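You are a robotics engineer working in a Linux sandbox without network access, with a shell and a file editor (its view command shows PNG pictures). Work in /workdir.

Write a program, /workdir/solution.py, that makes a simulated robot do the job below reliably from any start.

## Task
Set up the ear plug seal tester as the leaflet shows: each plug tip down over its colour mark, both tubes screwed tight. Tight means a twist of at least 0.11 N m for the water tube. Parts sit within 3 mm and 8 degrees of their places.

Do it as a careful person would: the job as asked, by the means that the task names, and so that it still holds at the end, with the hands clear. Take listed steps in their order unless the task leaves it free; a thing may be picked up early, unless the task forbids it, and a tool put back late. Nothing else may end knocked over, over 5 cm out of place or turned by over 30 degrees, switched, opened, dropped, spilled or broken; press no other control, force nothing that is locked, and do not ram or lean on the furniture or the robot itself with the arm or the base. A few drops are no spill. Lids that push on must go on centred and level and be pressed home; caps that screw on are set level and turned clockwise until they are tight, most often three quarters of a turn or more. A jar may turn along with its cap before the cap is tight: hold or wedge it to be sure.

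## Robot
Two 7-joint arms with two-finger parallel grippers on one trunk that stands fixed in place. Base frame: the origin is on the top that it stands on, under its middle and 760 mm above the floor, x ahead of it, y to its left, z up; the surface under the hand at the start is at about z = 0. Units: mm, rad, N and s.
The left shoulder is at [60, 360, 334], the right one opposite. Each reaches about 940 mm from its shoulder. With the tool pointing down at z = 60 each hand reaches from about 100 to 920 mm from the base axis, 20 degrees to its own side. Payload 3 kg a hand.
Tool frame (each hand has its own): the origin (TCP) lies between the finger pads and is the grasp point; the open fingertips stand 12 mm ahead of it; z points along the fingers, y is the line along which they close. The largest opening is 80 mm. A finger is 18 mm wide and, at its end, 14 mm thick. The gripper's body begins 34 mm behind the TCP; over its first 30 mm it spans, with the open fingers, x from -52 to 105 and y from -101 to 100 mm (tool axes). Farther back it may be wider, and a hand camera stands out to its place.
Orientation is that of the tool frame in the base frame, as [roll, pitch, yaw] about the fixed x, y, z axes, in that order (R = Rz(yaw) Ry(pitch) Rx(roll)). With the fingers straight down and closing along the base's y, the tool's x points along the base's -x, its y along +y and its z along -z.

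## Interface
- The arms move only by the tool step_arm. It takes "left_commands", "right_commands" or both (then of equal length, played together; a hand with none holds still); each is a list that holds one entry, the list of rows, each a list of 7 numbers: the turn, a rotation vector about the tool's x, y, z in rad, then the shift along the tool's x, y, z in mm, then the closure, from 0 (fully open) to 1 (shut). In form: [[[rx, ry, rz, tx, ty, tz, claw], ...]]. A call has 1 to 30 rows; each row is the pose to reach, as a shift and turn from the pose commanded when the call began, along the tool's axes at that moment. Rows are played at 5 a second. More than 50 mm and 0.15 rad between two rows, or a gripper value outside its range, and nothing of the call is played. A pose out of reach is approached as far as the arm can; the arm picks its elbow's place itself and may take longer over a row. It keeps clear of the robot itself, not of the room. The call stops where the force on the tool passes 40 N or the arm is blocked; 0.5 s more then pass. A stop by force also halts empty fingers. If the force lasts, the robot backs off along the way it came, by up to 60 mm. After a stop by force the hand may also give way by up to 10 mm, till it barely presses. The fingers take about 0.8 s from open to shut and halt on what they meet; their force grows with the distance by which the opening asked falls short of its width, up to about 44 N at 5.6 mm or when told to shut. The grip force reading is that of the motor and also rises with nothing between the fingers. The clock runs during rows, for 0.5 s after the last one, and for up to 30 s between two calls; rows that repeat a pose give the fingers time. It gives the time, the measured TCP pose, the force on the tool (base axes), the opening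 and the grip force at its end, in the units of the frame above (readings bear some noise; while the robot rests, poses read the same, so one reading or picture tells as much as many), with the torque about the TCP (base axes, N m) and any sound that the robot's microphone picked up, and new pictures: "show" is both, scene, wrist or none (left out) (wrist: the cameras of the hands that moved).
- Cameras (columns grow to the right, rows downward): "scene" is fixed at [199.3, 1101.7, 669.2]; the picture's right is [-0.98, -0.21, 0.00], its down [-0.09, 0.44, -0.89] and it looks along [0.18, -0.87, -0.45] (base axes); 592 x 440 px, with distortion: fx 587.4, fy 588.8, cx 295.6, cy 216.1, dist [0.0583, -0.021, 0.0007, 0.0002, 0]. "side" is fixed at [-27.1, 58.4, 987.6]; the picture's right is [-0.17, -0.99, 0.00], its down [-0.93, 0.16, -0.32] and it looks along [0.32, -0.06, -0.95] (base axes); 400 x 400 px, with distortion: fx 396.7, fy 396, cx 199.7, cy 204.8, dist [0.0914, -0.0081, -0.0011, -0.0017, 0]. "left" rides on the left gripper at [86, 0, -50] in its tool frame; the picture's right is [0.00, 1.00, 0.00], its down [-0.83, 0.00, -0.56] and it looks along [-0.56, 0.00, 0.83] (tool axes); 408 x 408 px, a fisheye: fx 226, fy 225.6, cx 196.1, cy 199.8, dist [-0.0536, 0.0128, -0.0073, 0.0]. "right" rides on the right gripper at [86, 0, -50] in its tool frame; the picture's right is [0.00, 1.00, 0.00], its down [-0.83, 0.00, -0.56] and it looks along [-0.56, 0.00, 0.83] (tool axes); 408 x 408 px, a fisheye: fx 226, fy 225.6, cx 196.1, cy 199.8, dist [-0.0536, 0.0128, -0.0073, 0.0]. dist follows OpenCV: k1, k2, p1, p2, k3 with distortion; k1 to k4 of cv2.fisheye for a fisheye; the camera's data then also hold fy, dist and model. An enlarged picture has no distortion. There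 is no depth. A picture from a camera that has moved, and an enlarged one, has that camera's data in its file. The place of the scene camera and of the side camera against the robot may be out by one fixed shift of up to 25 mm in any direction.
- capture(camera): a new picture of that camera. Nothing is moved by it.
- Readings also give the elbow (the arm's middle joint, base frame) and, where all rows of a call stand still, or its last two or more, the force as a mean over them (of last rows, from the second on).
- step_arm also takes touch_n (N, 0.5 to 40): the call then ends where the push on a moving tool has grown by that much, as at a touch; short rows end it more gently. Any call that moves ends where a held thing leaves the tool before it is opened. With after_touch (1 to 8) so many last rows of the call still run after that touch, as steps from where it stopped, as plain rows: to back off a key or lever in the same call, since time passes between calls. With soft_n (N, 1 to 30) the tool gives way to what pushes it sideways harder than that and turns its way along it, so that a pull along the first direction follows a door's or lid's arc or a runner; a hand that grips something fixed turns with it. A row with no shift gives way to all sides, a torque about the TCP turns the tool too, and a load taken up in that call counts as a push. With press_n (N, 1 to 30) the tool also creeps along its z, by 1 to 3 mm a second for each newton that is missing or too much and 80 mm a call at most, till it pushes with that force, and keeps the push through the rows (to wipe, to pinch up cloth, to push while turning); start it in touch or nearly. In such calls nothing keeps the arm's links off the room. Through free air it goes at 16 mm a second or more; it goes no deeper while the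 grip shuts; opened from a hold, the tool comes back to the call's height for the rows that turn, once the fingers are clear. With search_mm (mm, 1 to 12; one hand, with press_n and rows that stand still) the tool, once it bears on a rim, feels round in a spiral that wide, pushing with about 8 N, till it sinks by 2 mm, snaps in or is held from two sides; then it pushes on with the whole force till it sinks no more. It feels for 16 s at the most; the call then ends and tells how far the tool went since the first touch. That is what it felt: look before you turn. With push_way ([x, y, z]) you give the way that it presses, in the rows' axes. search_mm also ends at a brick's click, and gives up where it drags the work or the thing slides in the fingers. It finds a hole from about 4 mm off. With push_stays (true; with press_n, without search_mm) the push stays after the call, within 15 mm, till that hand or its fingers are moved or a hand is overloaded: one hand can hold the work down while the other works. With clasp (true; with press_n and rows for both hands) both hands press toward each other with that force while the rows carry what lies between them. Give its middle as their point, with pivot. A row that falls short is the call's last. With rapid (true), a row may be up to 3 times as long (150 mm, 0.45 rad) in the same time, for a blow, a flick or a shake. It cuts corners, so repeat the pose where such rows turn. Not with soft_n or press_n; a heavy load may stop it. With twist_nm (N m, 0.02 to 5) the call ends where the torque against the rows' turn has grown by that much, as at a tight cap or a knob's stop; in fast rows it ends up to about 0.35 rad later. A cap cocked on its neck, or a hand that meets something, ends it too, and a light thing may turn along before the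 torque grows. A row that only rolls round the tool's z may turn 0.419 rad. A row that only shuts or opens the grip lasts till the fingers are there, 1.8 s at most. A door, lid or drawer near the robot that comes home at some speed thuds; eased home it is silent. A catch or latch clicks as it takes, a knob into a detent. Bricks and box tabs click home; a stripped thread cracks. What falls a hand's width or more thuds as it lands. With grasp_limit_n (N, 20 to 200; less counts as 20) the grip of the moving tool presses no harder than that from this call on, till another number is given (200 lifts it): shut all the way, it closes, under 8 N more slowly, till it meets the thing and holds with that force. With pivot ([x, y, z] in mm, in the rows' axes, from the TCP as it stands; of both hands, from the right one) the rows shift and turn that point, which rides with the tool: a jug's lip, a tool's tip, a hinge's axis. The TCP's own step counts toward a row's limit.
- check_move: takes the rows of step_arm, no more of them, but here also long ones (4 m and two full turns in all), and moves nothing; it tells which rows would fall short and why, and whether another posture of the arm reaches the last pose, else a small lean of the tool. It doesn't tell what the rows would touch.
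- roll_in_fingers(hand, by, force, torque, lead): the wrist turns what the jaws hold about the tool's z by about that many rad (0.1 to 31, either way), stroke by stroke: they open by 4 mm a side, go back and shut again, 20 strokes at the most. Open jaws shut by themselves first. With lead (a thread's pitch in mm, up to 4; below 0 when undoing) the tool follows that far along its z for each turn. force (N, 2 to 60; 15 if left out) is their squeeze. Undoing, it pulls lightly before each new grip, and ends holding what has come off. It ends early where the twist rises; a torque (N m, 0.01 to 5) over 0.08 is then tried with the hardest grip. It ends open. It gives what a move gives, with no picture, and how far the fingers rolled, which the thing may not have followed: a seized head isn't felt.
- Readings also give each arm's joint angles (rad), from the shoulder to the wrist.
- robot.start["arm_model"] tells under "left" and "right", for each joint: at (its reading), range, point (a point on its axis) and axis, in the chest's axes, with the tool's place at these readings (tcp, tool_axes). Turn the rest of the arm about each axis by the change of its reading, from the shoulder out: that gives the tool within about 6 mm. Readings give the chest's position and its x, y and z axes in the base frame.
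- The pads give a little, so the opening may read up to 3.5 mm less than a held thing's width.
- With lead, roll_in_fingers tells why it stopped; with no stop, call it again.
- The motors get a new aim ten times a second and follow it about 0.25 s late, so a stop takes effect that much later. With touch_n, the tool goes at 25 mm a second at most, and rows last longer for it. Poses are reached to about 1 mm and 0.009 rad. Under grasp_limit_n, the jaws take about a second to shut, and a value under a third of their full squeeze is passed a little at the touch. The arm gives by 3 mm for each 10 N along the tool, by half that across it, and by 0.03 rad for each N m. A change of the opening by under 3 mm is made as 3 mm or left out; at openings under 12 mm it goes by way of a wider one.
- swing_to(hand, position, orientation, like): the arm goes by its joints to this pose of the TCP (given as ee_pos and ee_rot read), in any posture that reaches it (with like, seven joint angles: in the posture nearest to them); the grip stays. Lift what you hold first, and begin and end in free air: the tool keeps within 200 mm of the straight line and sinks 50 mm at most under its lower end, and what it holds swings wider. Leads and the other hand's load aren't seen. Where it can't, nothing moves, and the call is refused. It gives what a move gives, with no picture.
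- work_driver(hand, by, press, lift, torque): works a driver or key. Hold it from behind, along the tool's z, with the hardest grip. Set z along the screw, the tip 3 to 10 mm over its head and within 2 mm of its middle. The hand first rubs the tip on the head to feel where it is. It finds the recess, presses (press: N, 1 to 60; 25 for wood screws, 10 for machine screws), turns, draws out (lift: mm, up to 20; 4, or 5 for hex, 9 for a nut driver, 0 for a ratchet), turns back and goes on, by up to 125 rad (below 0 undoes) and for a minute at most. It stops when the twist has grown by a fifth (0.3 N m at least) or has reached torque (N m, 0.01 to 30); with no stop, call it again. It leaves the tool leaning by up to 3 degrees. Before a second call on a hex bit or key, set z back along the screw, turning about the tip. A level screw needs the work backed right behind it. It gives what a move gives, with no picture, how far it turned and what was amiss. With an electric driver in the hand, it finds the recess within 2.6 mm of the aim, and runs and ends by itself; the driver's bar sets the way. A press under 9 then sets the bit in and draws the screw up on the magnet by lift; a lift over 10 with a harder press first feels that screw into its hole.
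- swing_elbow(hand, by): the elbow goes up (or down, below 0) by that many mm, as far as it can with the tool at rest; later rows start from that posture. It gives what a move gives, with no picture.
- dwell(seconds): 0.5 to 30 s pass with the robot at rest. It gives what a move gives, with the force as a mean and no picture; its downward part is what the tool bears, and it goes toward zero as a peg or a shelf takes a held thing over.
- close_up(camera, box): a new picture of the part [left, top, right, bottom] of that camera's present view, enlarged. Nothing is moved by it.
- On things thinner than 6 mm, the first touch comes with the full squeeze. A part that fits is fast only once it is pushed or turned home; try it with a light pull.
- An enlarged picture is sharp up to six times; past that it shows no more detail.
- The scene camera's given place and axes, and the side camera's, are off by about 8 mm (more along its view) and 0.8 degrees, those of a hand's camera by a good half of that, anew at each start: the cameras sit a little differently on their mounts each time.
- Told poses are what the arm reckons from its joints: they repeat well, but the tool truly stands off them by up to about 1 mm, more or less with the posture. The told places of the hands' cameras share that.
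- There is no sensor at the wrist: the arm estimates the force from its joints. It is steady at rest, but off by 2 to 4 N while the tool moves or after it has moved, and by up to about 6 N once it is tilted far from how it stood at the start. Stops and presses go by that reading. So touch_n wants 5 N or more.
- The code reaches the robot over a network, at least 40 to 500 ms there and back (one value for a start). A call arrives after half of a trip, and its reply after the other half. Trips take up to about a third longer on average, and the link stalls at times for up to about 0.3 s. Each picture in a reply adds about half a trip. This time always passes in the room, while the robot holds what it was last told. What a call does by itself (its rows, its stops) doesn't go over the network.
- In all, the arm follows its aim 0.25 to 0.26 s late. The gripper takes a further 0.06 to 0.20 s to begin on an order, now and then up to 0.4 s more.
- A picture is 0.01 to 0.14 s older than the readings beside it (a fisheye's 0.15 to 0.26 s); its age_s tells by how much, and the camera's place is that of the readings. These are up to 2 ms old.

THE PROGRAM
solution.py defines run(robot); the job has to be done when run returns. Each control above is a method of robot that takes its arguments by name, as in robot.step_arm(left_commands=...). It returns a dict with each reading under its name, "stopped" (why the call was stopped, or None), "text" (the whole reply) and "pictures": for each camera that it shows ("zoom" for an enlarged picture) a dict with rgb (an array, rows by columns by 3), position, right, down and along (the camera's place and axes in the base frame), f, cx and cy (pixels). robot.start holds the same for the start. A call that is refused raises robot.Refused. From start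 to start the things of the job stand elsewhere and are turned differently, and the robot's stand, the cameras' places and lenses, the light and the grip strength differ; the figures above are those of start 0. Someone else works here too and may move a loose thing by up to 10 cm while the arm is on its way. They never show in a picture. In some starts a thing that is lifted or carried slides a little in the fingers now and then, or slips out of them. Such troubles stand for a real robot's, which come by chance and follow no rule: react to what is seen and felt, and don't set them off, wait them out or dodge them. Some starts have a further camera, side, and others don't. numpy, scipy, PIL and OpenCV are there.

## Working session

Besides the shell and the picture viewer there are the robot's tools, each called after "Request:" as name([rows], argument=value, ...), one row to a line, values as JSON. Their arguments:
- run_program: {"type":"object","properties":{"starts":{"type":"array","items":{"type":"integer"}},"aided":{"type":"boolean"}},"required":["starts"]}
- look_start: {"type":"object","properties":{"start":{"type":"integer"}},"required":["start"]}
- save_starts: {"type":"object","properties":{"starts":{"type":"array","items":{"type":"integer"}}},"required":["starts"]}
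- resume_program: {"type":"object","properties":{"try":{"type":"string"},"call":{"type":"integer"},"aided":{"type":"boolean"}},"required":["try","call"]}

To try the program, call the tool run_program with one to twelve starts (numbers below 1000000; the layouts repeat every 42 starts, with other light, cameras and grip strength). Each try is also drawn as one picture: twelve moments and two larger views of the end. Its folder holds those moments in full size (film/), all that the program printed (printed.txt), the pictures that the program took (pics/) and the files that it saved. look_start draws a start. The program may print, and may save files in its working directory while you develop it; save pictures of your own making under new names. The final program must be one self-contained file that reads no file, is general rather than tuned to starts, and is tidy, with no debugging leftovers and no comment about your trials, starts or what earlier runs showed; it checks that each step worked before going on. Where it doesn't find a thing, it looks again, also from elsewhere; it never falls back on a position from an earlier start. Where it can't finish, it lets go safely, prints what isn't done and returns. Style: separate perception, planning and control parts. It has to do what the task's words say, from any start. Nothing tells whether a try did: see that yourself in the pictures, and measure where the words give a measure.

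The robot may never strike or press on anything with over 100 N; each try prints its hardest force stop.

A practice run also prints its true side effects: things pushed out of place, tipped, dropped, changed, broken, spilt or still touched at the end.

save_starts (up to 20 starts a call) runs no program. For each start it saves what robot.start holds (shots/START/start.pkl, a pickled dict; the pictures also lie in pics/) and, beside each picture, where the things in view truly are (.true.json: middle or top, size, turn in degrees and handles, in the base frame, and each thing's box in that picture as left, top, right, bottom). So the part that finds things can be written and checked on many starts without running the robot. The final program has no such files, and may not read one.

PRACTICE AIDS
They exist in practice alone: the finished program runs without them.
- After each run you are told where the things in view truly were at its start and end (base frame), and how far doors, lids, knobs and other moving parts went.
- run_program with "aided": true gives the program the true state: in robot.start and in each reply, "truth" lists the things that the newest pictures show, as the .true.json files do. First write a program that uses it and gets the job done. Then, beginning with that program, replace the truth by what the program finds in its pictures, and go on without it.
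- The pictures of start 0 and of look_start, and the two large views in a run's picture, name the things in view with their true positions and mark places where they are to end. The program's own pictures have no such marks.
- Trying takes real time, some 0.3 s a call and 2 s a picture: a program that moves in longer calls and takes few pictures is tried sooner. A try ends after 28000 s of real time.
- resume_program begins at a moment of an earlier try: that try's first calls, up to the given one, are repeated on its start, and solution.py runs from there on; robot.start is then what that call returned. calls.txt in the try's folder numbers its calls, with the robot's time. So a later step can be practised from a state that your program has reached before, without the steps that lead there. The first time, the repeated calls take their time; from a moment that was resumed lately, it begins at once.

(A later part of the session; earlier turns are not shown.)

Request:
run_program(starts=[564509,810056,742757,662285,266005,578752,467362,532958,294538,838933,345851,817546], aided=true)

```text
start 564509: the program ran to its end; ended at 1352 s after 746 calls; force stops 0; side effects: none; picture: runs/041_start564509/film.png
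truly, at the start (base frame, mm): tester deck middle [368.0, 260.0, 27.0], turned 75.0 degrees; drip cup middle [190.0, 334.0, 25.0], turned 32.0 degrees; model ear canal middle [466.0, -124.0, 11.0], turned 91.0 degrees; test ear plug middle [210.0, -251.0, 24.0], turned 30.0 degrees; drip cup middle [243.0, 208.0, 29.0], turned 65.0 degrees; model ear canal middle [183.0, -128.0, 11.0], turned -103.0 degrees; test ear plug middle [311.0, -265.0, 24.0], turned -125.0 degrees; water tube middle [439.0, -208.0, 46.0], turned 180.0 degrees; water tube middle [282.0, -335.0, 46.0], turned -153.0 degrees; tester leaflet middle [560.0, 135.0, 133.0], turned -90.0 degrees; laptop power plug middle [463.0, -468.0, 78.0], turned -154.0 degrees; usb plug middle [540.0, -426.0, 47.0], turned -154.0 degrees; camera cable middle [414.0, -531.0, 132.0]; slash key middle [502.0, -505.0, 78.0], slid to -0.0 (shut 0.0, open 1.0); laptop power button middle [470.0, -524.0, 91.0], slid to -0.0 (shut 0.0, open 1.0); enter key middle [521.0, -502.0, 71.0], slid to -0.0 (shut 0.0, open 1.0)
truly, at the end (base frame, mm): tester deck middle [297.0, 0.0, 77.0], turned 89.0 degrees; drip cup middle [297.0, -34.0, 38.0], turned 61.0 degrees; model ear canal middle [297.0, -35.0, 82.0], turned -100.0 degrees; test ear plug middle [298.0, 34.0, 95.0], turned 119.0 degrees; drip cup middle [297.0, 35.0, 38.0], turned -71.0 degrees; model ear canal middle [298.0, 34.0, 82.0], turned -100.0 degrees; test ear plug middle [297.0, -35.0, 95.0], turned -103.0 degrees; water tube middle [297.0, 34.0, 114.0], turned 179.0 degrees; water tube middle [297.0, -34.0, 114.0], turned -155.0 degrees; camera swivel arm middle [306.0, -585.0, 383.0], turned to -0.0 degrees (shut -90.0, open 90.0); camera head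 middle [303.0, -595.0, 386.0], turned to -0.0 degrees (shut -45.0, open 45.0); pocket camera middle [300.0, -601.0, 334.0], turned -112.0 degrees; mobile phone middle [253.0, -654.0, 324.0], turned -112.0 degrees; table tripod middle [301.0, -577.0, 182.0], turned -90.0 degrees
truly, parts that move: slash key slides from 0 (shut) to 1 (open) mm: -0 at the start, -0 to -0 on the way, -0 at the end; laptop power button slides from 0 (shut) to 1 (open) mm: -0 at the start, -0 to -0 on the way, -0 at the end; enter key slides from 0 (shut) to 1 (open) mm: -0 at the start, -0 to -0 on the way, -0 at the end; right mouse button slides from 0 (shut) to 1 (open) mm: -0 at the start, -0 to -0 on the way, -0 at the end; camera swivel arm turns from -90 (shut) to 90 (open) degrees: -0 at the start, -0 to -0 on the way, -0 at the end; ear plug case lid turns from 0 (shut) to 170 (open) degrees: 26 at the start, 26 to 26 on the way, 26 at the end; mouse wheel turns from 0 (shut) to 360 (open) degrees: -0 at the start, -0 to -0 on the way, -0 at the end; left mouse button slides from 0 (shut) to 1 (open) mm: -0 at the start, -0 to -0 on the way, -0 at the end
The water tube bore twists of 0.39 and 0.32 N m.
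Setback: the water tube is no longer where it was.
The water tube bore twists of 0.19 and 0.18 N m.
The tester is set up.
t 1352 wall 2184 pics 173

start 810056: the program ran to its end; ended at 1066 s after 629 calls; force stops 0; side effects: none; picture: runs/041_start810056/film.png
truly, at the start (base frame, mm): tester deck middle [255.0, 331.0, 22.0], turned 162.0 degrees; drip cup middle [167.0, -4.0, 29.0], turned -175.0 degrees; model ear canal middle [340.0, -163.0, 24.0], turned 16.0 degrees; test ear plug middle [309.0, -255.0, 24.0], turned -70.0 degrees; drip cup middle [300.0, 235.0, 29.0], turned -45.0 degrees; model ear canal middle [131.0, -89.0, 11.0], turned 107.0 degrees; test ear plug middle [242.0, -226.0, 24.0], turned 88.0 degrees; water tube middle [451.0, -140.0, 37.0], turned -4.0 degrees; water tube middle [77.0, -245.0, 18.0], turned 82.0 degrees; tester leaflet middle [510.0, 135.0, 133.0], turned -90.0 degrees; sheet of notes middle [680.0, -398.0, 0.0], its own corners [[507.0, -365.0, 0.0], [691.0, -574.0, 0.0], [853.0, -431.0, 0.0], [668.0, -222.0, 1.0]], 100% lying open; ballpoint pen middle [640.0, -381.0, 5.0], turned 3.0 degrees; pen button middle [579.0, -385.0, 5.0], slid to -0.0 (shut 0.0, open 5.0); folded shot list middle [757.0, -464.0, 1.0], its own corners [[846.0, -457.0, 1.0], [846.0, -457.0, 1.0], [731.0, -550.0, 1.0], [731.0, -550.0, 1.0]], 53% lying open; usb plug middle [490.0, -426.0, 47.0], turned -154.0 degrees; right key middle [502.0, -481.0, 58.0], slid to -0.0 (shut 0.0, open 1.0)
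truly, at the end (base frame, mm): tester deck middle [247.0, 0.0, 77.0], turned -91.0 degrees; drip cup middle [248.0, 34.0, 38.0], turned -131.0 degrees; model ear canal middle [247.0, 34.0, 82.0], turned 16.0 degrees; test ear plug middle [247.0, 34.0, 95.0], turned -33.0 degrees; drip cup middle [247.0, -34.0, 38.0], turned -60.0 degrees; model ear canal middle [247.0, -33.0, 82.0], turned 125.0 degrees; test ear plug middle [247.0, -34.0, 95.0], turned 133.0 degrees; water tube middle [247.0, 34.0, 114.0], turned -4.0 degrees; water tube middle [247.0, -34.0, 114.0], turned 108.0 degrees; camera swivel arm middle [256.0, -585.0, 383.0], turned to -0.0 degrees (shut -90.0, open 90.0); camera head middle [253.0, -595.0, 386.0], turned to -0.0 degrees (shut -45.0, open 45.0); pocket camera middle [250.0, -601.0, 334.0], turned -112.0 degrees; small camera plug middle [277.0, -612.0, 299.0], turned -112.0 degrees; mobile phone middle [203.0, -654.0, 324.0], turned -112.0 degrees; table tripod middle [251.0, -577.0, 182.0], turned -90.0 degrees
truly, parts that move: pen button slides from 0 (shut) to 5 (open) mm: -0 at the start, -0 to -0 on the way, -0 at the end; right key slides from 0 (shut) to 1 (open) mm: -0 at the start, -0 to -0 on the way, -0 at the end; down key slides from 0 (shut) to 1 (open) mm: -0 at the start, -0 to -0 on the way, -0 at the end; ear plug case lid turns from 0 (shut) to 170 (open) degrees: 26 at the start, 26 to 26 on the way, 26 at the end; right mouse button slides from 0 (shut) to 1 (open) mm: -0 at the start, -0 to -0 on the way, -0 at the end; left mouse button slides from 0 (shut) to 1 (open) mm: -0 at the start, -0 to -0 on the way, -0 at the end; mouse wheel turns from 0 (shut) to 360 (open) degrees: -0 at the start, -0 to -0 on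 the way, -0 at the end; camera swivel arm turns from -90 (shut) to 90 (open) degrees: -0 at the start, -0 to -0 on the way, -0 at the end
The water tube bore twists of 0.61 and 0.51 N m.
Setback: the water tube is no longer where it was.
The water tube bore twists of 0.38 and 0.32 N m.
The tester is set up.
t 1066 wall 1796 pics 136

start 742757: the program ran to its end; ended at 1140 s after 641 calls; force stops 0; side effects: none; picture: runs/041_start742757/film.png
truly, at the start (base frame, mm): tester deck middle [368.0, 260.0, 27.0], turned 75.0 degrees; drip cup middle [190.0, 334.0, 25.0], turned 32.0 degrees; model ear canal middle [466.0, -124.0, 11.0], turned 91.0 degrees; test ear plug middle [210.0, -251.0, 24.0], turned 30.0 degrees; drip cup middle [243.0, 208.0, 29.0], turned 65.0 degrees; model ear canal middle [183.0, -128.0, 11.0], turned -103.0 degrees; test ear plug middle [311.0, -265.0, 24.0], turned -125.0 degrees; water tube middle [439.0, -208.0, 46.0], turned 180.0 degrees; water tube middle [282.0, -335.0, 46.0], turned -153.0 degrees; tester leaflet middle [560.0, 135.0, 133.0], turned -90.0 degrees; usb plug middle [540.0, -426.0, 47.0], turned -154.0 degrees; right key middle [552.0, -481.0, 58.0], slid to -0.0 (shut 0.0, open 1.0); laptop power plug middle [463.0, -468.0, 78.0], turned -154.0 degrees; esc key middle [540.0, -499.0, 64.0], slid to -0.0 (shut 0.0, open 1.0); down key middle [560.0, -498.0, 58.0], slid to -0.0 (shut 0.0, open 1.0); enter key middle [521.0, -502.0, 71.0], slid to -0.0 (shut 0.0, open 1.0)
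truly, at the end (base frame, mm): tester deck middle [297.0, 0.0, 77.0], turned 89.0 degrees; drip cup middle [298.0, -34.0, 38.0], turned 15.0 degrees; model ear canal middle [297.0, -34.0, 82.0], turned -99.0 degrees; test ear plug middle [298.0, 34.0, 95.0], turned 14.0 degrees; drip cup middle [297.0, 34.0, 38.0], turned -71.0 degrees; model ear canal middle [298.0, 34.0, 82.0], turned -39.0 degrees; test ear plug middle [298.0, -34.0, 95.0], turned -37.0 degrees; water tube middle [297.0, 34.0, 114.0], turned 179.0 degrees; water tube middle [297.0, -34.0, 114.0], turned -169.0 degrees; camera swivel arm middle [306.0, -585.0, 383.0], turned to -0.0 degrees (shut -90.0, open 90.0); camera head middle [303.0, -596.0, 386.0], turned to -0.0 degrees (shut -45.0, open 45.0); pocket camera middle [300.0, -601.0, 334.0], turned -112.0 degrees; mobile phone middle [253.0, -655.0, 324.0], turned -112.0 degrees; table tripod middle [301.0, -578.0, 182.0], turned -90.0 degrees
truly, parts that move: right key slides from 0 (shut) to 1 (open) mm: -0 at the start, -0 to -0 on the way, -0 at the end; esc key slides from 0 (shut) to 1 (open) mm: -0 at the start, -0 to -0 on the way, -0 at the end; down key slides from 0 (shut) to 1 (open) mm: -0 at the start, -0 to -0 on the way, -0 at the end; enter key slides from 0 (shut) to 1 (open) mm: -0 at the start, -0 to -0 on the way, -0 at the end; camera swivel arm turns from -90 (shut) to 90 (open) degrees: -0 at the start, -0 to -0 on the way, -0 at the end; camera head turns from -45 (shut) to 45 (open) degrees: -0 at the start, -0 to -0 on the way, -0 at the end; right mouse button slides from 0 (shut) to 1 (open) mm: -0 at the start, -0 to -0 on the way, -0 at the end; mouse wheel turns from 0 (shut) to 360 (open) degrees: -0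 at the start, -0 to -0 on the way, -0 at the end
The water tube bore twists of 0.52 and 0.51 N m.
The water tube bore twists of 0.28 and 0.31 N m.
The tester is set up.
t 1140 wall 1834 pics 125

start 662285: the program ran to its end; ended at 1317 s after 851 calls; force stops 0; side effects: none; picture: runs/041_start662285/film.png
truly, at the start (base frame, mm): tester deck middle [368.0, 260.0, 27.0], turned 75.0 degrees; drip cup middle [190.0, 334.0, 25.0], turned 32.0 degrees; model ear canal middle [466.0, -124.0, 11.0], turned 91.0 degrees; test ear plug middle [210.0, -251.0, 24.0], turned 30.0 degrees; drip cup middle [243.0, 208.0, 29.0], turned 65.0 degrees; model ear canal middle [183.0, -128.0, 11.0], turned -103.0 degrees; test ear plug middle [311.0, -265.0, 24.0], turned -125.0 degrees; water tube middle [439.0, -208.0, 46.0], turned 180.0 degrees; water tube middle [282.0, -335.0, 46.0], turned -153.0 degrees; tester leaflet middle [560.0, 135.0, 133.0], turned -90.0 degrees; usb plug middle [540.0, -426.0, 47.0], turned -154.0 degrees; laptop power plug middle [463.0, -468.0, 78.0], turned -154.0 degrees; right key middle [552.0, -481.0, 58.0], slid to -0.0 (shut 0.0, open 1.0); enter key middle [521.0, -502.0, 71.0], slid to -0.0 (shut 0.0, open 1.0); esc key middle [540.0, -499.0, 64.0], slid to -0.0 (shut 0.0, open 1.0); slash key middle [502.0, -505.0, 78.0], slid to -0.0 (shut 0.0, open 1.0)
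truly, at the end (base frame, mm): tester deck middle [297.0, 0.0, 77.0], turned 89.0 degrees; drip cup middle [297.0, -34.0, 38.0], turned -134.0 degrees; model ear canal middle [297.0, -35.0, 82.0], turned -172.0 degrees; test ear plug middle [298.0, 33.0, 95.0], turned 4.0 degrees; drip cup middle [297.0, 34.0, 38.0], turned -136.0 degrees; model ear canal middle [298.0, 34.0, 82.0], turned -127.0 degrees; test ear plug middle [297.0, -35.0, 95.0], turned -176.0 degrees; water tube middle [297.0, 34.0, 114.0], turned 179.0 degrees; water tube middle [297.0, -34.0, 114.0], turned 161.0 degrees; camera swivel arm middle [306.0, -585.0, 383.0], turned to -0.0 degrees (shut -90.0, open 90.0); camera head middle [303.0, -595.0, 386.0], turned to -0.0 degrees (shut -45.0, open 45.0); pocket camera middle [300.0, -601.0, 334.0], turned -112.0 degrees; small camera plug middle [327.0, -612.0, 299.0], turned -112.0 degrees; mobile phone middle [253.0, -654.0, 324.0], turned -112.0 degrees; table tripod middle [301.0, -577.0, 182.0], turned -90.0 degrees
truly, parts that move: right key slides from 0 (shut) to 1 (open) mm: -0 at the start, -0 to -0 on the way, -0 at the end; enter key slides from 0 (shut) to 1 (open) mm: -0 at the start, -0 to -0 on the way, -0 at the end; esc key slides from 0 (shut) to 1 (open) mm: -0 at the start, -0 to -0 on the way, -0 at the end; slash key slides from 0 (shut) to 1 (open) mm: -0 at the start, -0 to -0 on the way, -0 at the end; down key slides from 0 (shut) to 1 (open) mm: -0 at the start, -0 to -0 on the way, -0 at the end; ear plug case lid turns from 0 (shut) to 170 (open) degrees: 26 at the start, 26 to 26 on the way, 26 at the end; right mouse button slides from 0 (shut) to 1 (open) mm: -0 at the start, -0 to -0 on the way, -0 at the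 end; mouse wheel turns from 0 (shut) to 360 (open) degrees: -0 at the start, -0 to -0 on the way, -0 at the end
Setback: the drip cup slipped out of the fingers.
Setback: the drip cup slipped out of the fingers.
The water tube bore twists of 0.39 and 0.54 N m.
The water tube bore twists of 0.42 and 0.37 N m.
The tester is set up.
t 1317 wall 2211 pics 236

start 266005: the program ran to its end; ended at 1412 s after 905 calls; force stops 0; side effects: none; picture: runs/041_start266005/film.png
truly, at the start (base frame, mm): tester deck middle [381.0, 230.0, 27.0], turned -90.0 degrees; drip cup middle [258.0, 191.0, 29.0], turned -96.0 degrees; model ear canal middle [416.0, -26.0, 24.0], turned 52.0 degrees; test ear plug middle [440.0, -237.0, 24.0], turned -112.0 degrees; drip cup middle [293.0, 367.0, 24.0], turned -38.0 degrees; model ear canal middle [443.0, -323.0, 24.0], turned 90.0 degrees; test ear plug middle [250.0, -303.0, 24.0], turned -134.0 degrees; water tube middle [373.0, -224.0, 46.0], turned 73.0 degrees; water tube middle [334.0, -325.0, 46.0], turned 142.0 degrees; tester leaflet middle [560.0, 135.0, 133.0], turned -90.0 degrees; laptop power plug middle [463.0, -468.0, 78.0], turned -154.0 degrees; camera cable middle [414.0, -531.0, 132.0]; right mouse button middle [448.0, -404.0, 25.0], slid to -0.0 (shut 0.0, open 1.0); usb plug middle [540.0, -426.0, 47.0], turned -154.0 degrees; mouse wheel middle [455.0, -416.0, 24.0], turned to -0.0 degrees (shut 0.0, open 360.0); camera swivel arm middle [306.0, -585.0, 383.0], turned to -0.0 degrees (shut -90.0, open 90.0)
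truly, at the end (base frame, mm): tester deck middle [297.0, 0.0, 77.0], turned -90.0 degrees; drip cup middle [297.0, 34.0, 38.0], turned 129.0 degrees; model ear canal middle [297.0, -33.0, 82.0], turned 97.0 degrees; test ear plug middle [365.0, -25.0, 15.0], turned -30.0 degrees; drip cup middle [297.0, -33.0, 38.0], turned 19.0 degrees; model ear canal middle [298.0, 35.0, 82.0], turned -121.0 degrees; test ear plug middle [250.0, -303.0, 24.0], turned -134.0 degrees; water tube middle [292.0, -278.0, 46.0], turned 74.0 degrees; water tube middle [334.0, -325.0, 46.0], turned 142.0 degrees; camera swivel arm middle [306.0, -585.0, 383.0], turned to -0.0 degrees (shut -90.0, open 90.0); camera head middle [303.0, -595.0, 386.0], turned to -0.0 degrees (shut -45.0, open 45.0); pocket camera middle [300.0, -601.0, 334.0], turned -112.0 degrees; mobile phone middle [253.0, -654.0, 324.0], turned -112.0 degrees; table tripod middle [301.0, -577.0, 182.0], turned -90.0 degrees
truly, parts that move: right mouse button slides from 0 (shut) to 1 (open) mm: -0 at the start, -0 to -0 on the way, -0 at the end; mouse wheel turns from 0 (shut) to 360 (open) degrees: -0 at the start, -0 to -0 on the way, -0 at the end; camera swivel arm turns from -90 (shut) to 90 (open) degrees: -0 at the start, -0 to -0 on the way, -0 at the end; ear plug case lid turns from 0 (shut) to 170 (open) degrees: 26 at the start, 26 to 26 on the way, 26 at the end; left mouse button slides from 0 (shut) to 1 (open) mm: -0 at the start, -0 to -0 on the way, -0 at the end; slash key slides from 0 (shut) to 1 (open) mm: -0 at the start, -0 to -0 on the way, -0 at the end; right key slides from 0 (shut) to 1 (open) mm: -0 at the start, -0 to -0 on the way, -0 at the end; camera head turns from -45 (shut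) to 45 (open) degrees: -0 at the start, -0 to -0 on the way, -0 at the end
Setback: the yellow plug slipped out of the fingers.
Setback: no yellow plug was found within reach.
Setback: no yellow plug was found within reach.
Setback: no yellow plug was found within reach.
Setback: no yellow plug was found within reach.
Setback: no yellow plug was found within reach.
Setback: no yellow plug was found within reach.
Setback: no yellow plug was found within reach.
Setback: no yellow plug was found within reach.
Setback: no yellow plug was found within reach.
Setback: no yellow plug was found within reach.
Setback: no yellow plug was found within reach.
Setback: no yellow plug was found within reach.
Setback: no yellow plug was found within reach.
Setback: no yellow plug was found within reach.
Setback: no yellow plug was found within reach.
Not fitted: yellow plug, black plug, water tube, water tube.
t 1412 wall 2820 pics 558

start 578752: the program ran to its end; ended at 868 s after 514 calls; force stops 0; side effects: none; picture: runs/041_start578752/film.png
truly, at the start (base frame, mm): tester deck middle [315.0, 295.0, 27.0], turned 89.0 degrees; drip cup middle [246.0, 354.0, 29.0], turned -2.0 degrees; model ear canal middle [379.0, 54.0, 24.0], turned -70.0 degrees; test ear plug middle [225.0, -119.0, 24.0], turned -25.0 degrees; drip cup middle [160.0, 74.0, 29.0], turned 90.0 degrees; model ear canal middle [262.0, -311.0, 15.0], turned 39.0 degrees; test ear plug middle [222.0, -213.0, 24.0], turned -162.0 degrees; water tube middle [308.0, -101.0, 46.0], turned 155.0 degrees; water tube middle [303.0, -241.0, 46.0], turned 117.0 degrees; tester leaflet middle [510.0, 185.0, 133.0], turned -90.0 degrees; ear plug case lid middle [603.0, -87.0,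 28.0], turned to 26.0 degrees (shut 0.0, open 170.0); usb plug middle [490.0, -376.0, 47.0], turned -154.0 degrees; ballpoint pen middle [640.0, -331.0, 5.0], turned 3.0 degrees; three-flange ear plug middle [659.0, -131.0, 6.0], turned 68.0 degrees; right key middle [502.0, -431.0, 58.0], slid to -0.0 (shut 0.0, open 1.0); ear plug case middle [606.0, -86.0, 8.0], turned -73.0 degrees
truly, at the end (base frame, mm): tester deck middle [247.0, 50.0, 77.0], turned 90.0 degrees; drip cup middle [247.0, 16.0, 38.0], turned -62.0 degrees; model ear canal middle [247.0, 84.0, 82.0], turned 49.0 degrees; test ear plug middle [247.0, 84.0, 95.0], turned -11.0 degrees; drip cup middle [247.0, 84.0, 38.0], turned 135.0 degrees; model ear canal middle [247.0, 16.0, 82.0], turned 68.0 degrees; test ear plug middle [247.0, 16.0, 95.0], turned -132.0 degrees; water tube middle [247.0, 84.0, 114.0], turned 110.0 degrees; water tube middle [247.0, 16.0, 114.0], turned 147.0 degrees; camera swivel arm middle [256.0, -535.0, 383.0], turned to -0.0 degrees (shut -90.0, open 90.0); camera head middle [253.0, -545.0, 386.0], turned to -0.0 degrees (shut -45.0, open 45.0); pocket camera middle [250.0, -551.0, 334.0], turned -112.0 degrees; small camera plug middle [277.0, -562.0, 299.0], turned -112.0 degrees; mobile phone middle [203.0, -604.0, 324.0], turned -112.0 degrees; table tripod middle [251.0, -527.0, 182.0], turned -90.0 degrees
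truly, parts that move: ear plug case lid turns from 0 (shut) to 170 (open) degrees: 26 at the start, 26 to 26 on the way, 26 at the end; right key slides from 0 (shut) to 1 (open) mm: -0 at the start, -0 to -0 on the way, -0 at the end; camera swivel arm turns from -90 (shut) to 90 (open) degrees: -0 at the start, -0 to -0 on the way, -0 at the end; camera head turns from -45 (shut) to 45 (open) degrees: -0 at the start, -0 to -0 on the way, -0 at the end; right mouse button slides from 0 (shut) to 1 (open) mm: -0 at the start, -0 to -0 on the way, -0 at the end; mouse wheel turns from 0 (shut) to 360 (open) degrees: -0 at the start, -0 to -0 on the way, -0 at the end; left mouse button slides from 0 (shut) to 1 (open) mm: -0 at the start, -0 to -0 on the way, -0 at the end; laptop power button slides from 0 (shut) to 1 (open) mm: -0 at the start, -0 to -0 on the way, -0 at the end
The water tube bore twists of 0.38 and 0.20 N m.
The water tube bore twists of 0.38 and 0.21 N m.
The tester is set up.
t 868 wall 1548 pics 111

start 467362: the program ran to its end; ended at 1062 s after 705 calls; force stops 0; side effects: none; picture: runs/041_start467362/film.png
truly, at the start (base frame, mm): tester deck middle [381.0, 253.0, 27.0], turned 119.0 degrees; drip cup middle [217.0, 263.0, 29.0], turned 9.0 degrees; model ear canal middle [412.0, 81.0, 24.0], turned -99.0 degrees; test ear plug middle [332.0, -363.0, 15.0], turned -141.0 degrees; drip cup middle [282.0, 390.0, 18.0], turned 177.0 degrees; model ear canal middle [413.0, -289.0, 24.0], turned -28.0 degrees; test ear plug middle [339.0, -322.0, 24.0], turned -60.0 degrees; water tube middle [490.0, -222.0, 37.0], turned 64.0 degrees; water tube middle [289.0, -314.0, 46.0], turned 166.0 degrees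; tester leaflet middle [560.0, 135.0, 133.0], turned -90.0 degrees; ear plug case lid middle [653.0, -137.0, 28.0], turned to 26.0 degrees (shut 0.0, open 170.0); usb plug middle [540.0, -426.0, 47.0], turned -154.0 degrees; laptop power plug middle [463.0, -468.0, 78.0], turned -154.0 degrees; ear plug case middle [655.0, -136.0, 8.0], turned -73.0 degrees; right mouse button middle [448.0, -404.0, 25.0], slid to -0.0 (shut 0.0, open 1.0); computer mouse middle [474.0, -401.0, 17.0], turned -141.0 degrees
truly, at the end (base frame, mm): tester deck middle [298.0, 0.0, 77.0], turned 89.0 degrees; drip cup middle [298.0, 34.0, 38.0], turned -66.0 degrees; model ear canal middle [297.0, -34.0, 82.0], turned -113.0 degrees; test ear plug middle [298.0, 34.0, 95.0], turned -131.0 degrees; drip cup middle [298.0, -35.0, 38.0], turned 172.0 degrees; model ear canal middle [298.0, 34.0, 82.0], turned -14.0 degrees; test ear plug middle [297.0, -34.0, 95.0], turned -66.0 degrees; water tube middle [298.0, 34.0, 114.0], turned 48.0 degrees; water tube middle [297.0, -34.0, 114.0], turned 180.0 degrees; camera swivel arm middle [306.0, -585.0, 383.0], turned to -0.0 degrees (shut -90.0, open 90.0); camera head middle [303.0, -596.0, 386.0], turned to -0.0 degrees (shut -45.0, open 45.0); pocket camera middle [300.0, -601.0, 334.0], turned -112.0 degrees; mobile phone middle [253.0, -655.0, 324.0], turned -112.0 degrees; table tripod middle [301.0, -578.0, 182.0], turned -90.0 degrees
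truly, parts that move: ear plug case lid turns from 0 (shut) to 170 (open) degrees: 26 at the start, 26 to 26 on the way, 26 at the end; right mouse button slides from 0 (shut) to 1 (open) mm: -0 at the start, -0 to -0 on the way, -0 at the end; camera head turns from -45 (shut) to 45 (open) degrees: -0 at the start, -0 to -0 on the way, -0 at the end; mouse wheel turns from 0 (shut) to 360 (open) degrees: -0 at the start, -0 to -0 on the way, -0 at the end; left mouse button slides from 0 (shut) to 1 (open) mm: -0 at the start, -0 to -0 on the way, -0 at the end; slash key slides from 0 (shut) to 1 (open) mm: -0 at the start, -0 to -0 on the way, -0 at the end; laptop power button slides from 0 (shut) to 1 (open) mm: -0 at the start, -0 to -0 on the way, -0 at the end; delete key slides from 0 (shut) to 1 (open) mm: -0 at the start, -0 to -0 on the way, -0 at the end
Setback: the black plug is no longer where it was.
Setback: the black plug is no longer where it was.
The water tube bore twists of 0.30 and 0.27 N m.
The water tube bore twists of 0.36 and 0.52 N m.
The tester is set up.
t 1062 wall 1898 pics 265

start 532958: the program ran to its end; ended at 1291 s after 667 calls; force stops 0; side effects: none; picture: runs/041_start532958/film.png
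truly, at the start (base frame, mm): tester deck middle [372.0, 278.0, 23.0], turned -89.0 degrees; drip cup middle [179.0, 354.0, 29.0], turned -126.0 degrees; model ear canal middle [329.0, -98.0, 24.0], turned 162.0 degrees; test ear plug middle [407.0, -279.0, 15.0], turned 170.0 degrees; drip cup middle [160.0, 242.0, 29.0], turned -82.0 degrees; model ear canal middle [298.0, -285.0, 24.0], turned -41.0 degrees; test ear plug middle [237.0, -253.0, 24.0], turned 38.0 degrees; water tube middle [328.0, 23.0, 46.0], turned -32.0 degrees; water tube middle [84.0, -172.0, 18.0], turned -96.0 degrees; tester leaflet middle [510.0, 185.0, 133.0], turned -90.0 degrees; sheet of notes middle [680.0, -348.0, 0.0], its own corners [[507.0, -315.0, 0.0], [691.0, -524.0, 0.0], [853.0, -381.0, 0.0], [668.0, -172.0, 1.0]], 100% lying open; ballpoint pen middle [640.0, -331.0, 5.0], turned 3.0 degrees; folded shot list middle [757.0, -414.0, 1.0], its own corners [[846.0, -407.0, 1.0], [846.0, -407.0, 1.0], [731.0, -500.0, 1.0], [731.0, -500.0, 1.0]], 53% lying open; pen button middle [579.0, -335.0, 5.0], slid to -0.0 (shut 0.0, open 5.0); down key middle [510.0, -448.0, 58.0], slid to -0.0 (shut 0.0, open 1.0); laptop touchpad middle [608.0, -523.0, 38.0], slid to -0.0 (shut 0.0, open 1.0)
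truly, at the end (base frame, mm): tester deck middle [247.0, 50.0, 77.0], turned -91.0 degrees; drip cup middle [247.0, 16.0, 38.0], turned 143.0 degrees; model ear canal middle [247.0, 84.0, 82.0], turned -63.0 degrees; test ear plug middle [247.0, 84.0, 95.0], turned 160.0 degrees; drip cup middle [247.0, 85.0, 38.0], turned 52.0 degrees; model ear canal middle [246.0, 17.0, 82.0], turned -13.0 degrees; test ear plug middle [246.0, 16.0, 95.0], turned 23.0 degrees; water tube middle [247.0, 84.0, 114.0], turned -16.0 degrees; water tube middle [246.0, 16.0, 114.0], turned -66.0 degrees; camera swivel arm middle [256.0, -535.0, 383.0], turned to -0.0 degrees (shut -90.0, open 90.0); camera head middle [253.0, -545.0, 386.0], turned to -0.0 degrees (shut -45.0, open 45.0); pocket camera middle [250.0, -551.0, 334.0], turned -112.0 degrees; mobile phone middle [203.0, -604.0, 324.0], turned -112.0 degrees; table tripod middle [251.0, -527.0, 182.0], turned -90.0 degrees
truly, parts that move: pen button slides from 0 (shut) to 5 (open) mm: -0 at the start, -0 to -0 on the way, -0 at the end; down key slides from 0 (shut) to 1 (open) mm: -0 at the start, -0 to -0 on the way, -0 at the end; laptop touchpad slides from 0 (shut) to 1 (open) mm: -0 at the start, -0 to -0 on the way, -0 at the end; up key slides from 0 (shut) to 1 (open) mm: -0 at the start, -0 to -0 on the way, -0 at the end; laptop lid turns from 0 (shut) to 135 (open) degrees: 113.5 at the start, 113.5 to 113.5 on the way, 113.5 at the end; right key slides from 0 (shut) to 1 (open) mm: -0 at the start, -0 to -0 on the way, -0 at the end; ear plug case lid turns from 0 (shut) to 170 (open) degrees: 26 at the start, 26 to 26 on the way, 26 at the end; right mouse button slides from 0 (shut) to 1 (open) mm: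 -0 at the start, -0 to -0 on the way, -0 at the end
Setback: the water tube is no longer where it was.
The water tube bore twists of 0.18 and 0.58 N m.
The water tube bore twists of 0.24 and 0.27 N m.
The tester is set up.
t 1291 wall 1952 pics 148

start 294538: the program ran to its end; ended at 1132 s after 642 calls; force stops 0; side effects: none; picture: runs/041_start294538/film.png
truly, at the start (base frame, mm): tester deck middle [315.0, 295.0, 27.0], turned 89.0 degrees; drip cup middle [246.0, 354.0, 29.0], turned -2.0 degrees; model ear canal middle [379.0, 54.0, 24.0], turned -70.0 degrees; test ear plug middle [225.0, -119.0, 24.0], turned -25.0 degrees; drip cup middle [160.0, 74.0, 29.0], turned 90.0 degrees; model ear canal middle [262.0, -311.0, 15.0], turned 39.0 degrees; test ear plug middle [222.0, -213.0, 24.0], turned -162.0 degrees; water tube middle [308.0, -101.0, 46.0], turned 155.0 degrees; water tube middle [303.0, -241.0, 46.0], turned 117.0 degrees; tester leaflet middle [510.0, 185.0, 133.0], turned -90.0 degrees; ear plug case lid middle [603.0, -87.0, 28.0], turned to 26.0 degrees (shut 0.0, open 170.0); usb plug middle [490.0, -376.0, 47.0], turned -154.0 degrees; ballpoint pen middle [640.0, -331.0, 5.0], turned 3.0 degrees; three-flange ear plug middle [659.0, -131.0, 6.0], turned 68.0 degrees; right key middle [502.0, -431.0, 58.0], slid to -0.0 (shut 0.0, open 1.0); three-flange ear plug middle [637.0, -21.0, 6.0], turned -67.0 degrees
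truly, at the end (base frame, mm): tester deck middle [247.0, 50.0, 77.0], turned 89.0 degrees; drip cup middle [247.0, 16.0, 38.0], turned -62.0 degrees; model ear canal middle [247.0, 84.0, 82.0], turned -10.0 degrees; test ear plug middle [247.0, 84.0, 95.0], turned -39.0 degrees; drip cup middle [247.0, 84.0, 38.0], turned 75.0 degrees; model ear canal middle [247.0, 16.0, 82.0], turned 68.0 degrees; test ear plug middle [247.0, 16.0, 95.0], turned -130.0 degrees; water tube middle [247.0, 84.0, 114.0], turned 110.0 degrees; water tube middle [247.0, 16.0, 114.0], turned 147.0 degrees; camera swivel arm middle [256.0, -535.0, 383.0], turned to -0.0 degrees (shut -90.0, open 90.0); camera head middle [253.0, -545.0, 386.0], turned to -0.0 degrees (shut -45.0, open 45.0); pocket camera middle [250.0, -551.0, 334.0], turned -112.0 degrees; mobile phone middle [203.0, -604.0, 324.0], turned -112.0 degrees; table tripod middle [251.0, -527.0, 182.0], turned -90.0 degrees
truly, parts that move: ear plug case lid turns from 0 (shut) to 170 (open) degrees: 26 at the start, 26 to 26 on the way, 26 at the end; right key slides from 0 (shut) to 1 (open) mm: -0 at the start, -0 to -0 on the way, -0 at the end; down key slides from 0 (shut) to 1 (open) mm: -0 at the start, -0 to -0 on the way, -0 at the end; right mouse button slides from 0 (shut) to 1 (open) mm: -0 at the start, -0 to -0 on the way, -0 at the end; mouse wheel turns from 0 (shut) to 360 (open) degrees: -0 at the start, -0 to -0 on the way, -0 at the end; left mouse button slides from 0 (shut) to 1 (open) mm: -0 at the start, -0 to -0 on the way, -0 at the end; laptop power button slides from 0 (shut) to 1 (open) mm: -0 at the start, -0 to -0 on the way, -0 at the end; slash key slides from 0 (shut) to 1 (open)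 mm: -0 at the start, -0 to -0 on the way, -0 at the end
Setback: the arm found no clear way.
The water tube bore twists of 0.31 and 0.22 N m.
The water tube bore twists of 0.36 and 0.34 N m.
The tester is set up.
t 1132 wall 1984 pics 145

start 838933: the program ran to its end; ended at 1195 s after 674 calls; force stops 0; side effects: none; picture: runs/041_start838933/film.png
truly, at the start (base frame, mm): tester deck middle [344.0, 244.0, 19.0], turned 157.0 degrees; drip cup middle [241.0, 347.0, 29.0], turned 141.0 degrees; model ear canal middle [411.0, -106.0, 24.0], turned -64.0 degrees; test ear plug middle [375.0, -316.0, 24.0], turned 145.0 degrees; drip cup middle [193.0, 191.0, 25.0], turned 123.0 degrees; model ear canal middle [290.0, -227.0, 24.0], turned -94.0 degrees; test ear plug middle [189.0, -118.0, 6.0], turned 60.0 degrees; water tube middle [351.0, -138.0, 46.0], turned 169.0 degrees; water tube middle [318.0, -424.0, 18.0], turned -1.0 degrees; tester leaflet middle [560.0, 135.0, 133.0], turned -90.0 degrees; laptop power plug middle [463.0, -468.0, 78.0], turned -154.0 degrees; usb plug middle [540.0, -426.0, 47.0], turned -154.0 degrees; right mouse button middle [448.0, -404.0, 25.0], slid to -0.0 (shut 0.0, open 1.0); computer mouse middle [474.0, -401.0, 17.0], turned -141.0 degrees; left mouse button middle [466.0, -426.0, 25.0], slid to -0.0 (shut 0.0, open 1.0); camera cable middle [414.0, -531.0, 132.0]
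truly, at the end (base frame, mm): tester deck middle [297.0, 0.0, 77.0], turned 89.0 degrees; drip cup middle [297.0, 34.0, 38.0], turned -160.0 degrees; model ear canal middle [298.0, 34.0, 82.0], turned 14.0 degrees; test ear plug middle [298.0, 34.0, 95.0], turned 139.0 degrees; drip cup middle [297.0, -34.0, 38.0], turned 109.0 degrees; model ear canal middle [297.0, -34.0, 82.0], turned -49.0 degrees; test ear plug middle [297.0, -34.0, 95.0], turned -12.0 degrees; water tube middle [297.0, 34.0, 114.0], turned 168.0 degrees; water tube middle [296.0, -34.0, 114.0], turned 14.0 degrees; camera swivel arm middle [306.0, -585.0, 383.0], turned to -0.0 degrees (shut -90.0, open 90.0); camera head middle [303.0, -595.0, 386.0], turned to -0.0 degrees (shut -45.0, open 45.0); pocket camera middle [300.0, -601.0, 334.0], turned -112.0 degrees; mobile phone middle [253.0, -654.0, 324.0], turned -112.0 degrees; table tripod middle [301.0, -577.0, 182.0], turned -90.0 degrees
truly, parts that move: right mouse button slides from 0 (shut) to 1 (open) mm: -0 at the start, -0 to -0 on the way, -0 at the end; left mouse button slides from 0 (shut) to 1 (open) mm: -0 at the start, -0 to -0 on the way, -0 at the end; camera swivel arm turns from -90 (shut) to 90 (open) degrees: -0 at the start, -0 to -0 on the way, -0 at the end; slash key slides from 0 (shut) to 1 (open) mm: -0 at the start, -0 to -0 on the way, -0 at the end; camera head turns from -45 (shut) to 45 (open) degrees: -0 at the start, -0 to -0 on the way, -0 at the end; ear plug case lid turns from 0 (shut) to 170 (open) degrees: 26 at the start, 26 to 26 on the way, 26 at the end; mouse wheel turns from 0 (shut) to 360 (open) degrees: -0 at the start, -0 to -0 on the way, -0 at the end; laptop power button slides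 from 0 (shut) to 1 (open) mm: -0 at the start, -0 to -0 on the way, -0 at the end
Setback: the arm fell short.
The water tube bore twists of 0.65 and 0.47 N m.
The water tube bore twists of 0.29 and 0.45 N m.
The tester is set up.
t 1195 wall 2024 pics 168

start 345851: the program ran to its end; ended at 968 s after 535 calls; force stops 0; side effects: none; picture: runs/041_start345851/film.png
truly, at the start (base frame, mm): tester deck middle [368.0, 287.0, 27.0], turned -119.0 degrees; drip cup middle [249.0, 321.0, 29.0], turned 114.0 degrees; model ear canal middle [314.0, -199.0, 24.0], turned -131.0 degrees; test ear plug middle [394.0, -225.0, 24.0], turned -34.0 degrees; drip cup middle [237.0, 181.0, 29.0], turned 134.0 degrees; model ear canal middle [214.0, -298.0, 24.0], turned 11.0 degrees; test ear plug middle [363.0, -347.0, 24.0], turned -5.0 degrees; water tube middle [443.0, -191.0, 46.0], turned -76.0 degrees; water tube middle [288.0, -338.0, 46.0], turned 122.0 degrees; tester leaflet middle [557.0, 122.0, 133.0], turned -90.0 degrees; laptop power plug middle [463.0, -468.0, 78.0], turned -154.0 degrees; slash key middle [502.0, -505.0, 78.0], slid to -0.0 (shut 0.0, open 1.0); enter key middle [521.0, -502.0, 71.0], slid to -0.0 (shut 0.0, open 1.0); usb plug middle [540.0, -426.0, 47.0], turned -154.0 degrees; right key middle [552.0, -481.0, 58.0], slid to -0.0 (shut 0.0, open 1.0); esc key middle [540.0, -499.0, 64.0], slid to -0.0 (shut 0.0, open 1.0)
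truly, at the end (base frame, mm): tester deck middle [297.0, 0.0, 77.0], turned -91.0 degrees; drip cup middle [297.0, -34.0, 38.0], turned -66.0 degrees; model ear canal middle [297.0, 34.0, 82.0], turned -24.0 degrees; test ear plug middle [297.0, 34.0, 95.0], turned -55.0 degrees; drip cup middle [297.0, 34.0, 38.0], turned -2.0 degrees; model ear canal middle [297.0, -34.0, 82.0], turned 72.0 degrees; test ear plug middle [297.0, -33.0, 95.0], turned 27.0 degrees; water tube middle [297.0, -34.0, 114.0], turned -136.0 degrees; water tube middle [297.0, 34.0, 114.0], turned 122.0 degrees; camera swivel arm middle [306.0, -585.0, 383.0], turned to -0.0 degrees (shut -90.0, open 90.0); camera head middle [303.0, -595.0, 386.0], turned to -0.0 degrees (shut -45.0, open 45.0); pocket camera middle [300.0, -601.0, 334.0], turned -112.0 degrees; camera power button middle [312.0, -613.0, 316.0], slid to -0.0 (shut 0.0, open 1.0); small camera plug middle [327.0, -612.0, 299.0], turned -112.0 degrees; mobile phone middle [253.0, -654.0, 324.0], turned -112.0 degrees; table tripod middle [301.0, -577.0, 182.0], turned -90.0 degrees
truly, parts that move: slash key slides from 0 (shut) to 1 (open) mm: -0 at the start, -0 to -0 on the way, -0 at the end; enter key slides from 0 (shut) to 1 (open) mm: -0 at the start, -0 to -0 on the way, -0 at the end; right key slides from 0 (shut) to 1 (open) mm: -0 at the start, -0 to -0 on the way, -0 at the end; esc key slides from 0 (shut) to 1 (open) mm: -0 at the start, -0 to -0 on the way, -0 at the end; endbracket key slides from 0 (shut) to 1 (open) mm: -0 at the start, -0 to -0 on the way, -0 at the end; laptop lid turns from 0 (shut) to 135 (open) degrees: 113.5 at the start, 113.5 to 113.5 on the way, 113.5 at the end; camera swivel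 arm turns from -90 (shut) to 90 (open) degrees: -0 at the start, -0 to -0 on the way, -0 at the end; camera head turns from -45 (shut) to 45 (open) degrees: -0 at the start, -0 to -0 on the way, -0 at the end
The water tube bore twists of 0.21 and 0.19 N m.
The water tube bore twists of 0.18 and 0.23 N m.
The tester is set up.
t 968 wall 1665 pics 179

start 817546: the program ran to its end; ended at 911 s after 530 calls; force stops 0; side effects: none; picture: runs/041_start817546/film.png
truly, at the start (base frame, mm): tester deck middle [352.0, 272.0, 25.0], turned -92.0 degrees; drip cup middle [214.0, 345.0, 29.0], turned 18.0 degrees; model ear canal middle [460.0, -172.0, 15.0], turned 164.0 degrees; test ear plug middle [232.0, -160.0, 24.0], turned -28.0 degrees; drip cup middle [244.0, 169.0, 29.0], turned 158.0 degrees; model ear canal middle [331.0, -274.0, 24.0], turned -103.0 degrees; test ear plug middle [216.0, -206.0, 24.0], turned -52.0 degrees; water tube middle [400.0, -114.0, 46.0], turned 147.0 degrees; water tube middle [264.0, -293.0, 46.0], turned 143.0 degrees; usb plug middle [540.0, -426.0, 47.0], turned -154.0 degrees; laptop power plug middle [463.0, -468.0, 78.0], turned -154.0 degrees; tester leaflet middle [560.0, 135.0, 133.0], turned -90.0 degrees; right key middle [552.0, -481.0, 58.0], slid to -0.0 (shut 0.0, open 1.0); right mouse button middle [448.0, -404.0, 25.0], slid to -0.0 (shut 0.0, open 1.0); slash key middle [502.0, -505.0, 78.0], slid to -0.0 (shut 0.0, open 1.0); enter key middle [521.0, -502.0, 71.0], slid to -0.0 (shut 0.0, open 1.0)
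truly, at the end (base frame, mm): tester deck middle [297.0, 0.0, 77.0], turned -91.0 degrees; drip cup middle [297.0, -34.0, 38.0], turned -28.0 degrees; model ear canal middle [298.0, 33.0, 82.0], turned -152.0 degrees; test ear plug middle [298.0, 33.0, 95.0], turned 16.0 degrees; drip cup middle [298.0, 34.0, 38.0], turned 21.0 degrees; model ear canal middle [297.0, -35.0, 82.0], turned -163.0 degrees; test ear plug middle [297.0, -35.0, 95.0], turned -115.0 degrees; water tube middle [298.0, 34.0, 114.0], turned 132.0 degrees; water tube middle [297.0, -34.0, 114.0], turned 111.0 degrees; camera swivel arm middle [306.0, -585.0, 383.0], turned to -0.0 degrees (shut -90.0, open 90.0); camera head middle [303.0, -595.0, 386.0], turned to -0.0 degrees (shut -45.0, open 45.0); pocket camera middle [300.0, -601.0, 334.0], turned -112.0 degrees; mobile phone middle [253.0, -654.0, 324.0], turned -112.0 degrees; table tripod middle [301.0, -577.0, 182.0], turned -90.0 degrees
truly, parts that move: right key slides from 0 (shut) to 1 (open) mm: -0 at the start, -0 to -0 on the way, -0 at the end; right mouse button slides from 0 (shut) to 1 (open) mm: -0 at the start, -0 to -0 on the way, -0 at the end; slash key slides from 0 (shut) to 1 (open) mm: -0 at the start, -0 to -0 on the way, -0 at the end; enter key slides from 0 (shut) to 1 (open) mm: -0 at the start, -0 to -0 on the way, -0 at the end; camera swivel arm turns from -90 (shut) to 90 (open) degrees: -0 at the start, -0 to -0 on the way, -0 at the end; ear plug case lid turns from 0 (shut) to 170 (open) degrees: 26 at the start, 26 to 26 on the way, 26 at the end; mouse wheel turns from 0 (shut) to 360 (open) degrees: -0 at the start, -0 to -0 on the way, -0 at the end; left mouse button slides from 0 (shut)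 to 1 (open) mm: -0 at the start, -0 to -0 on the way, -0 at the end
The water tube bore twists of 0.48 and 0.45 N m.
The water tube bore twists of 0.19 and 0.32 N m.
The tester is set up.
t 910 wall 1668 pics 114
```

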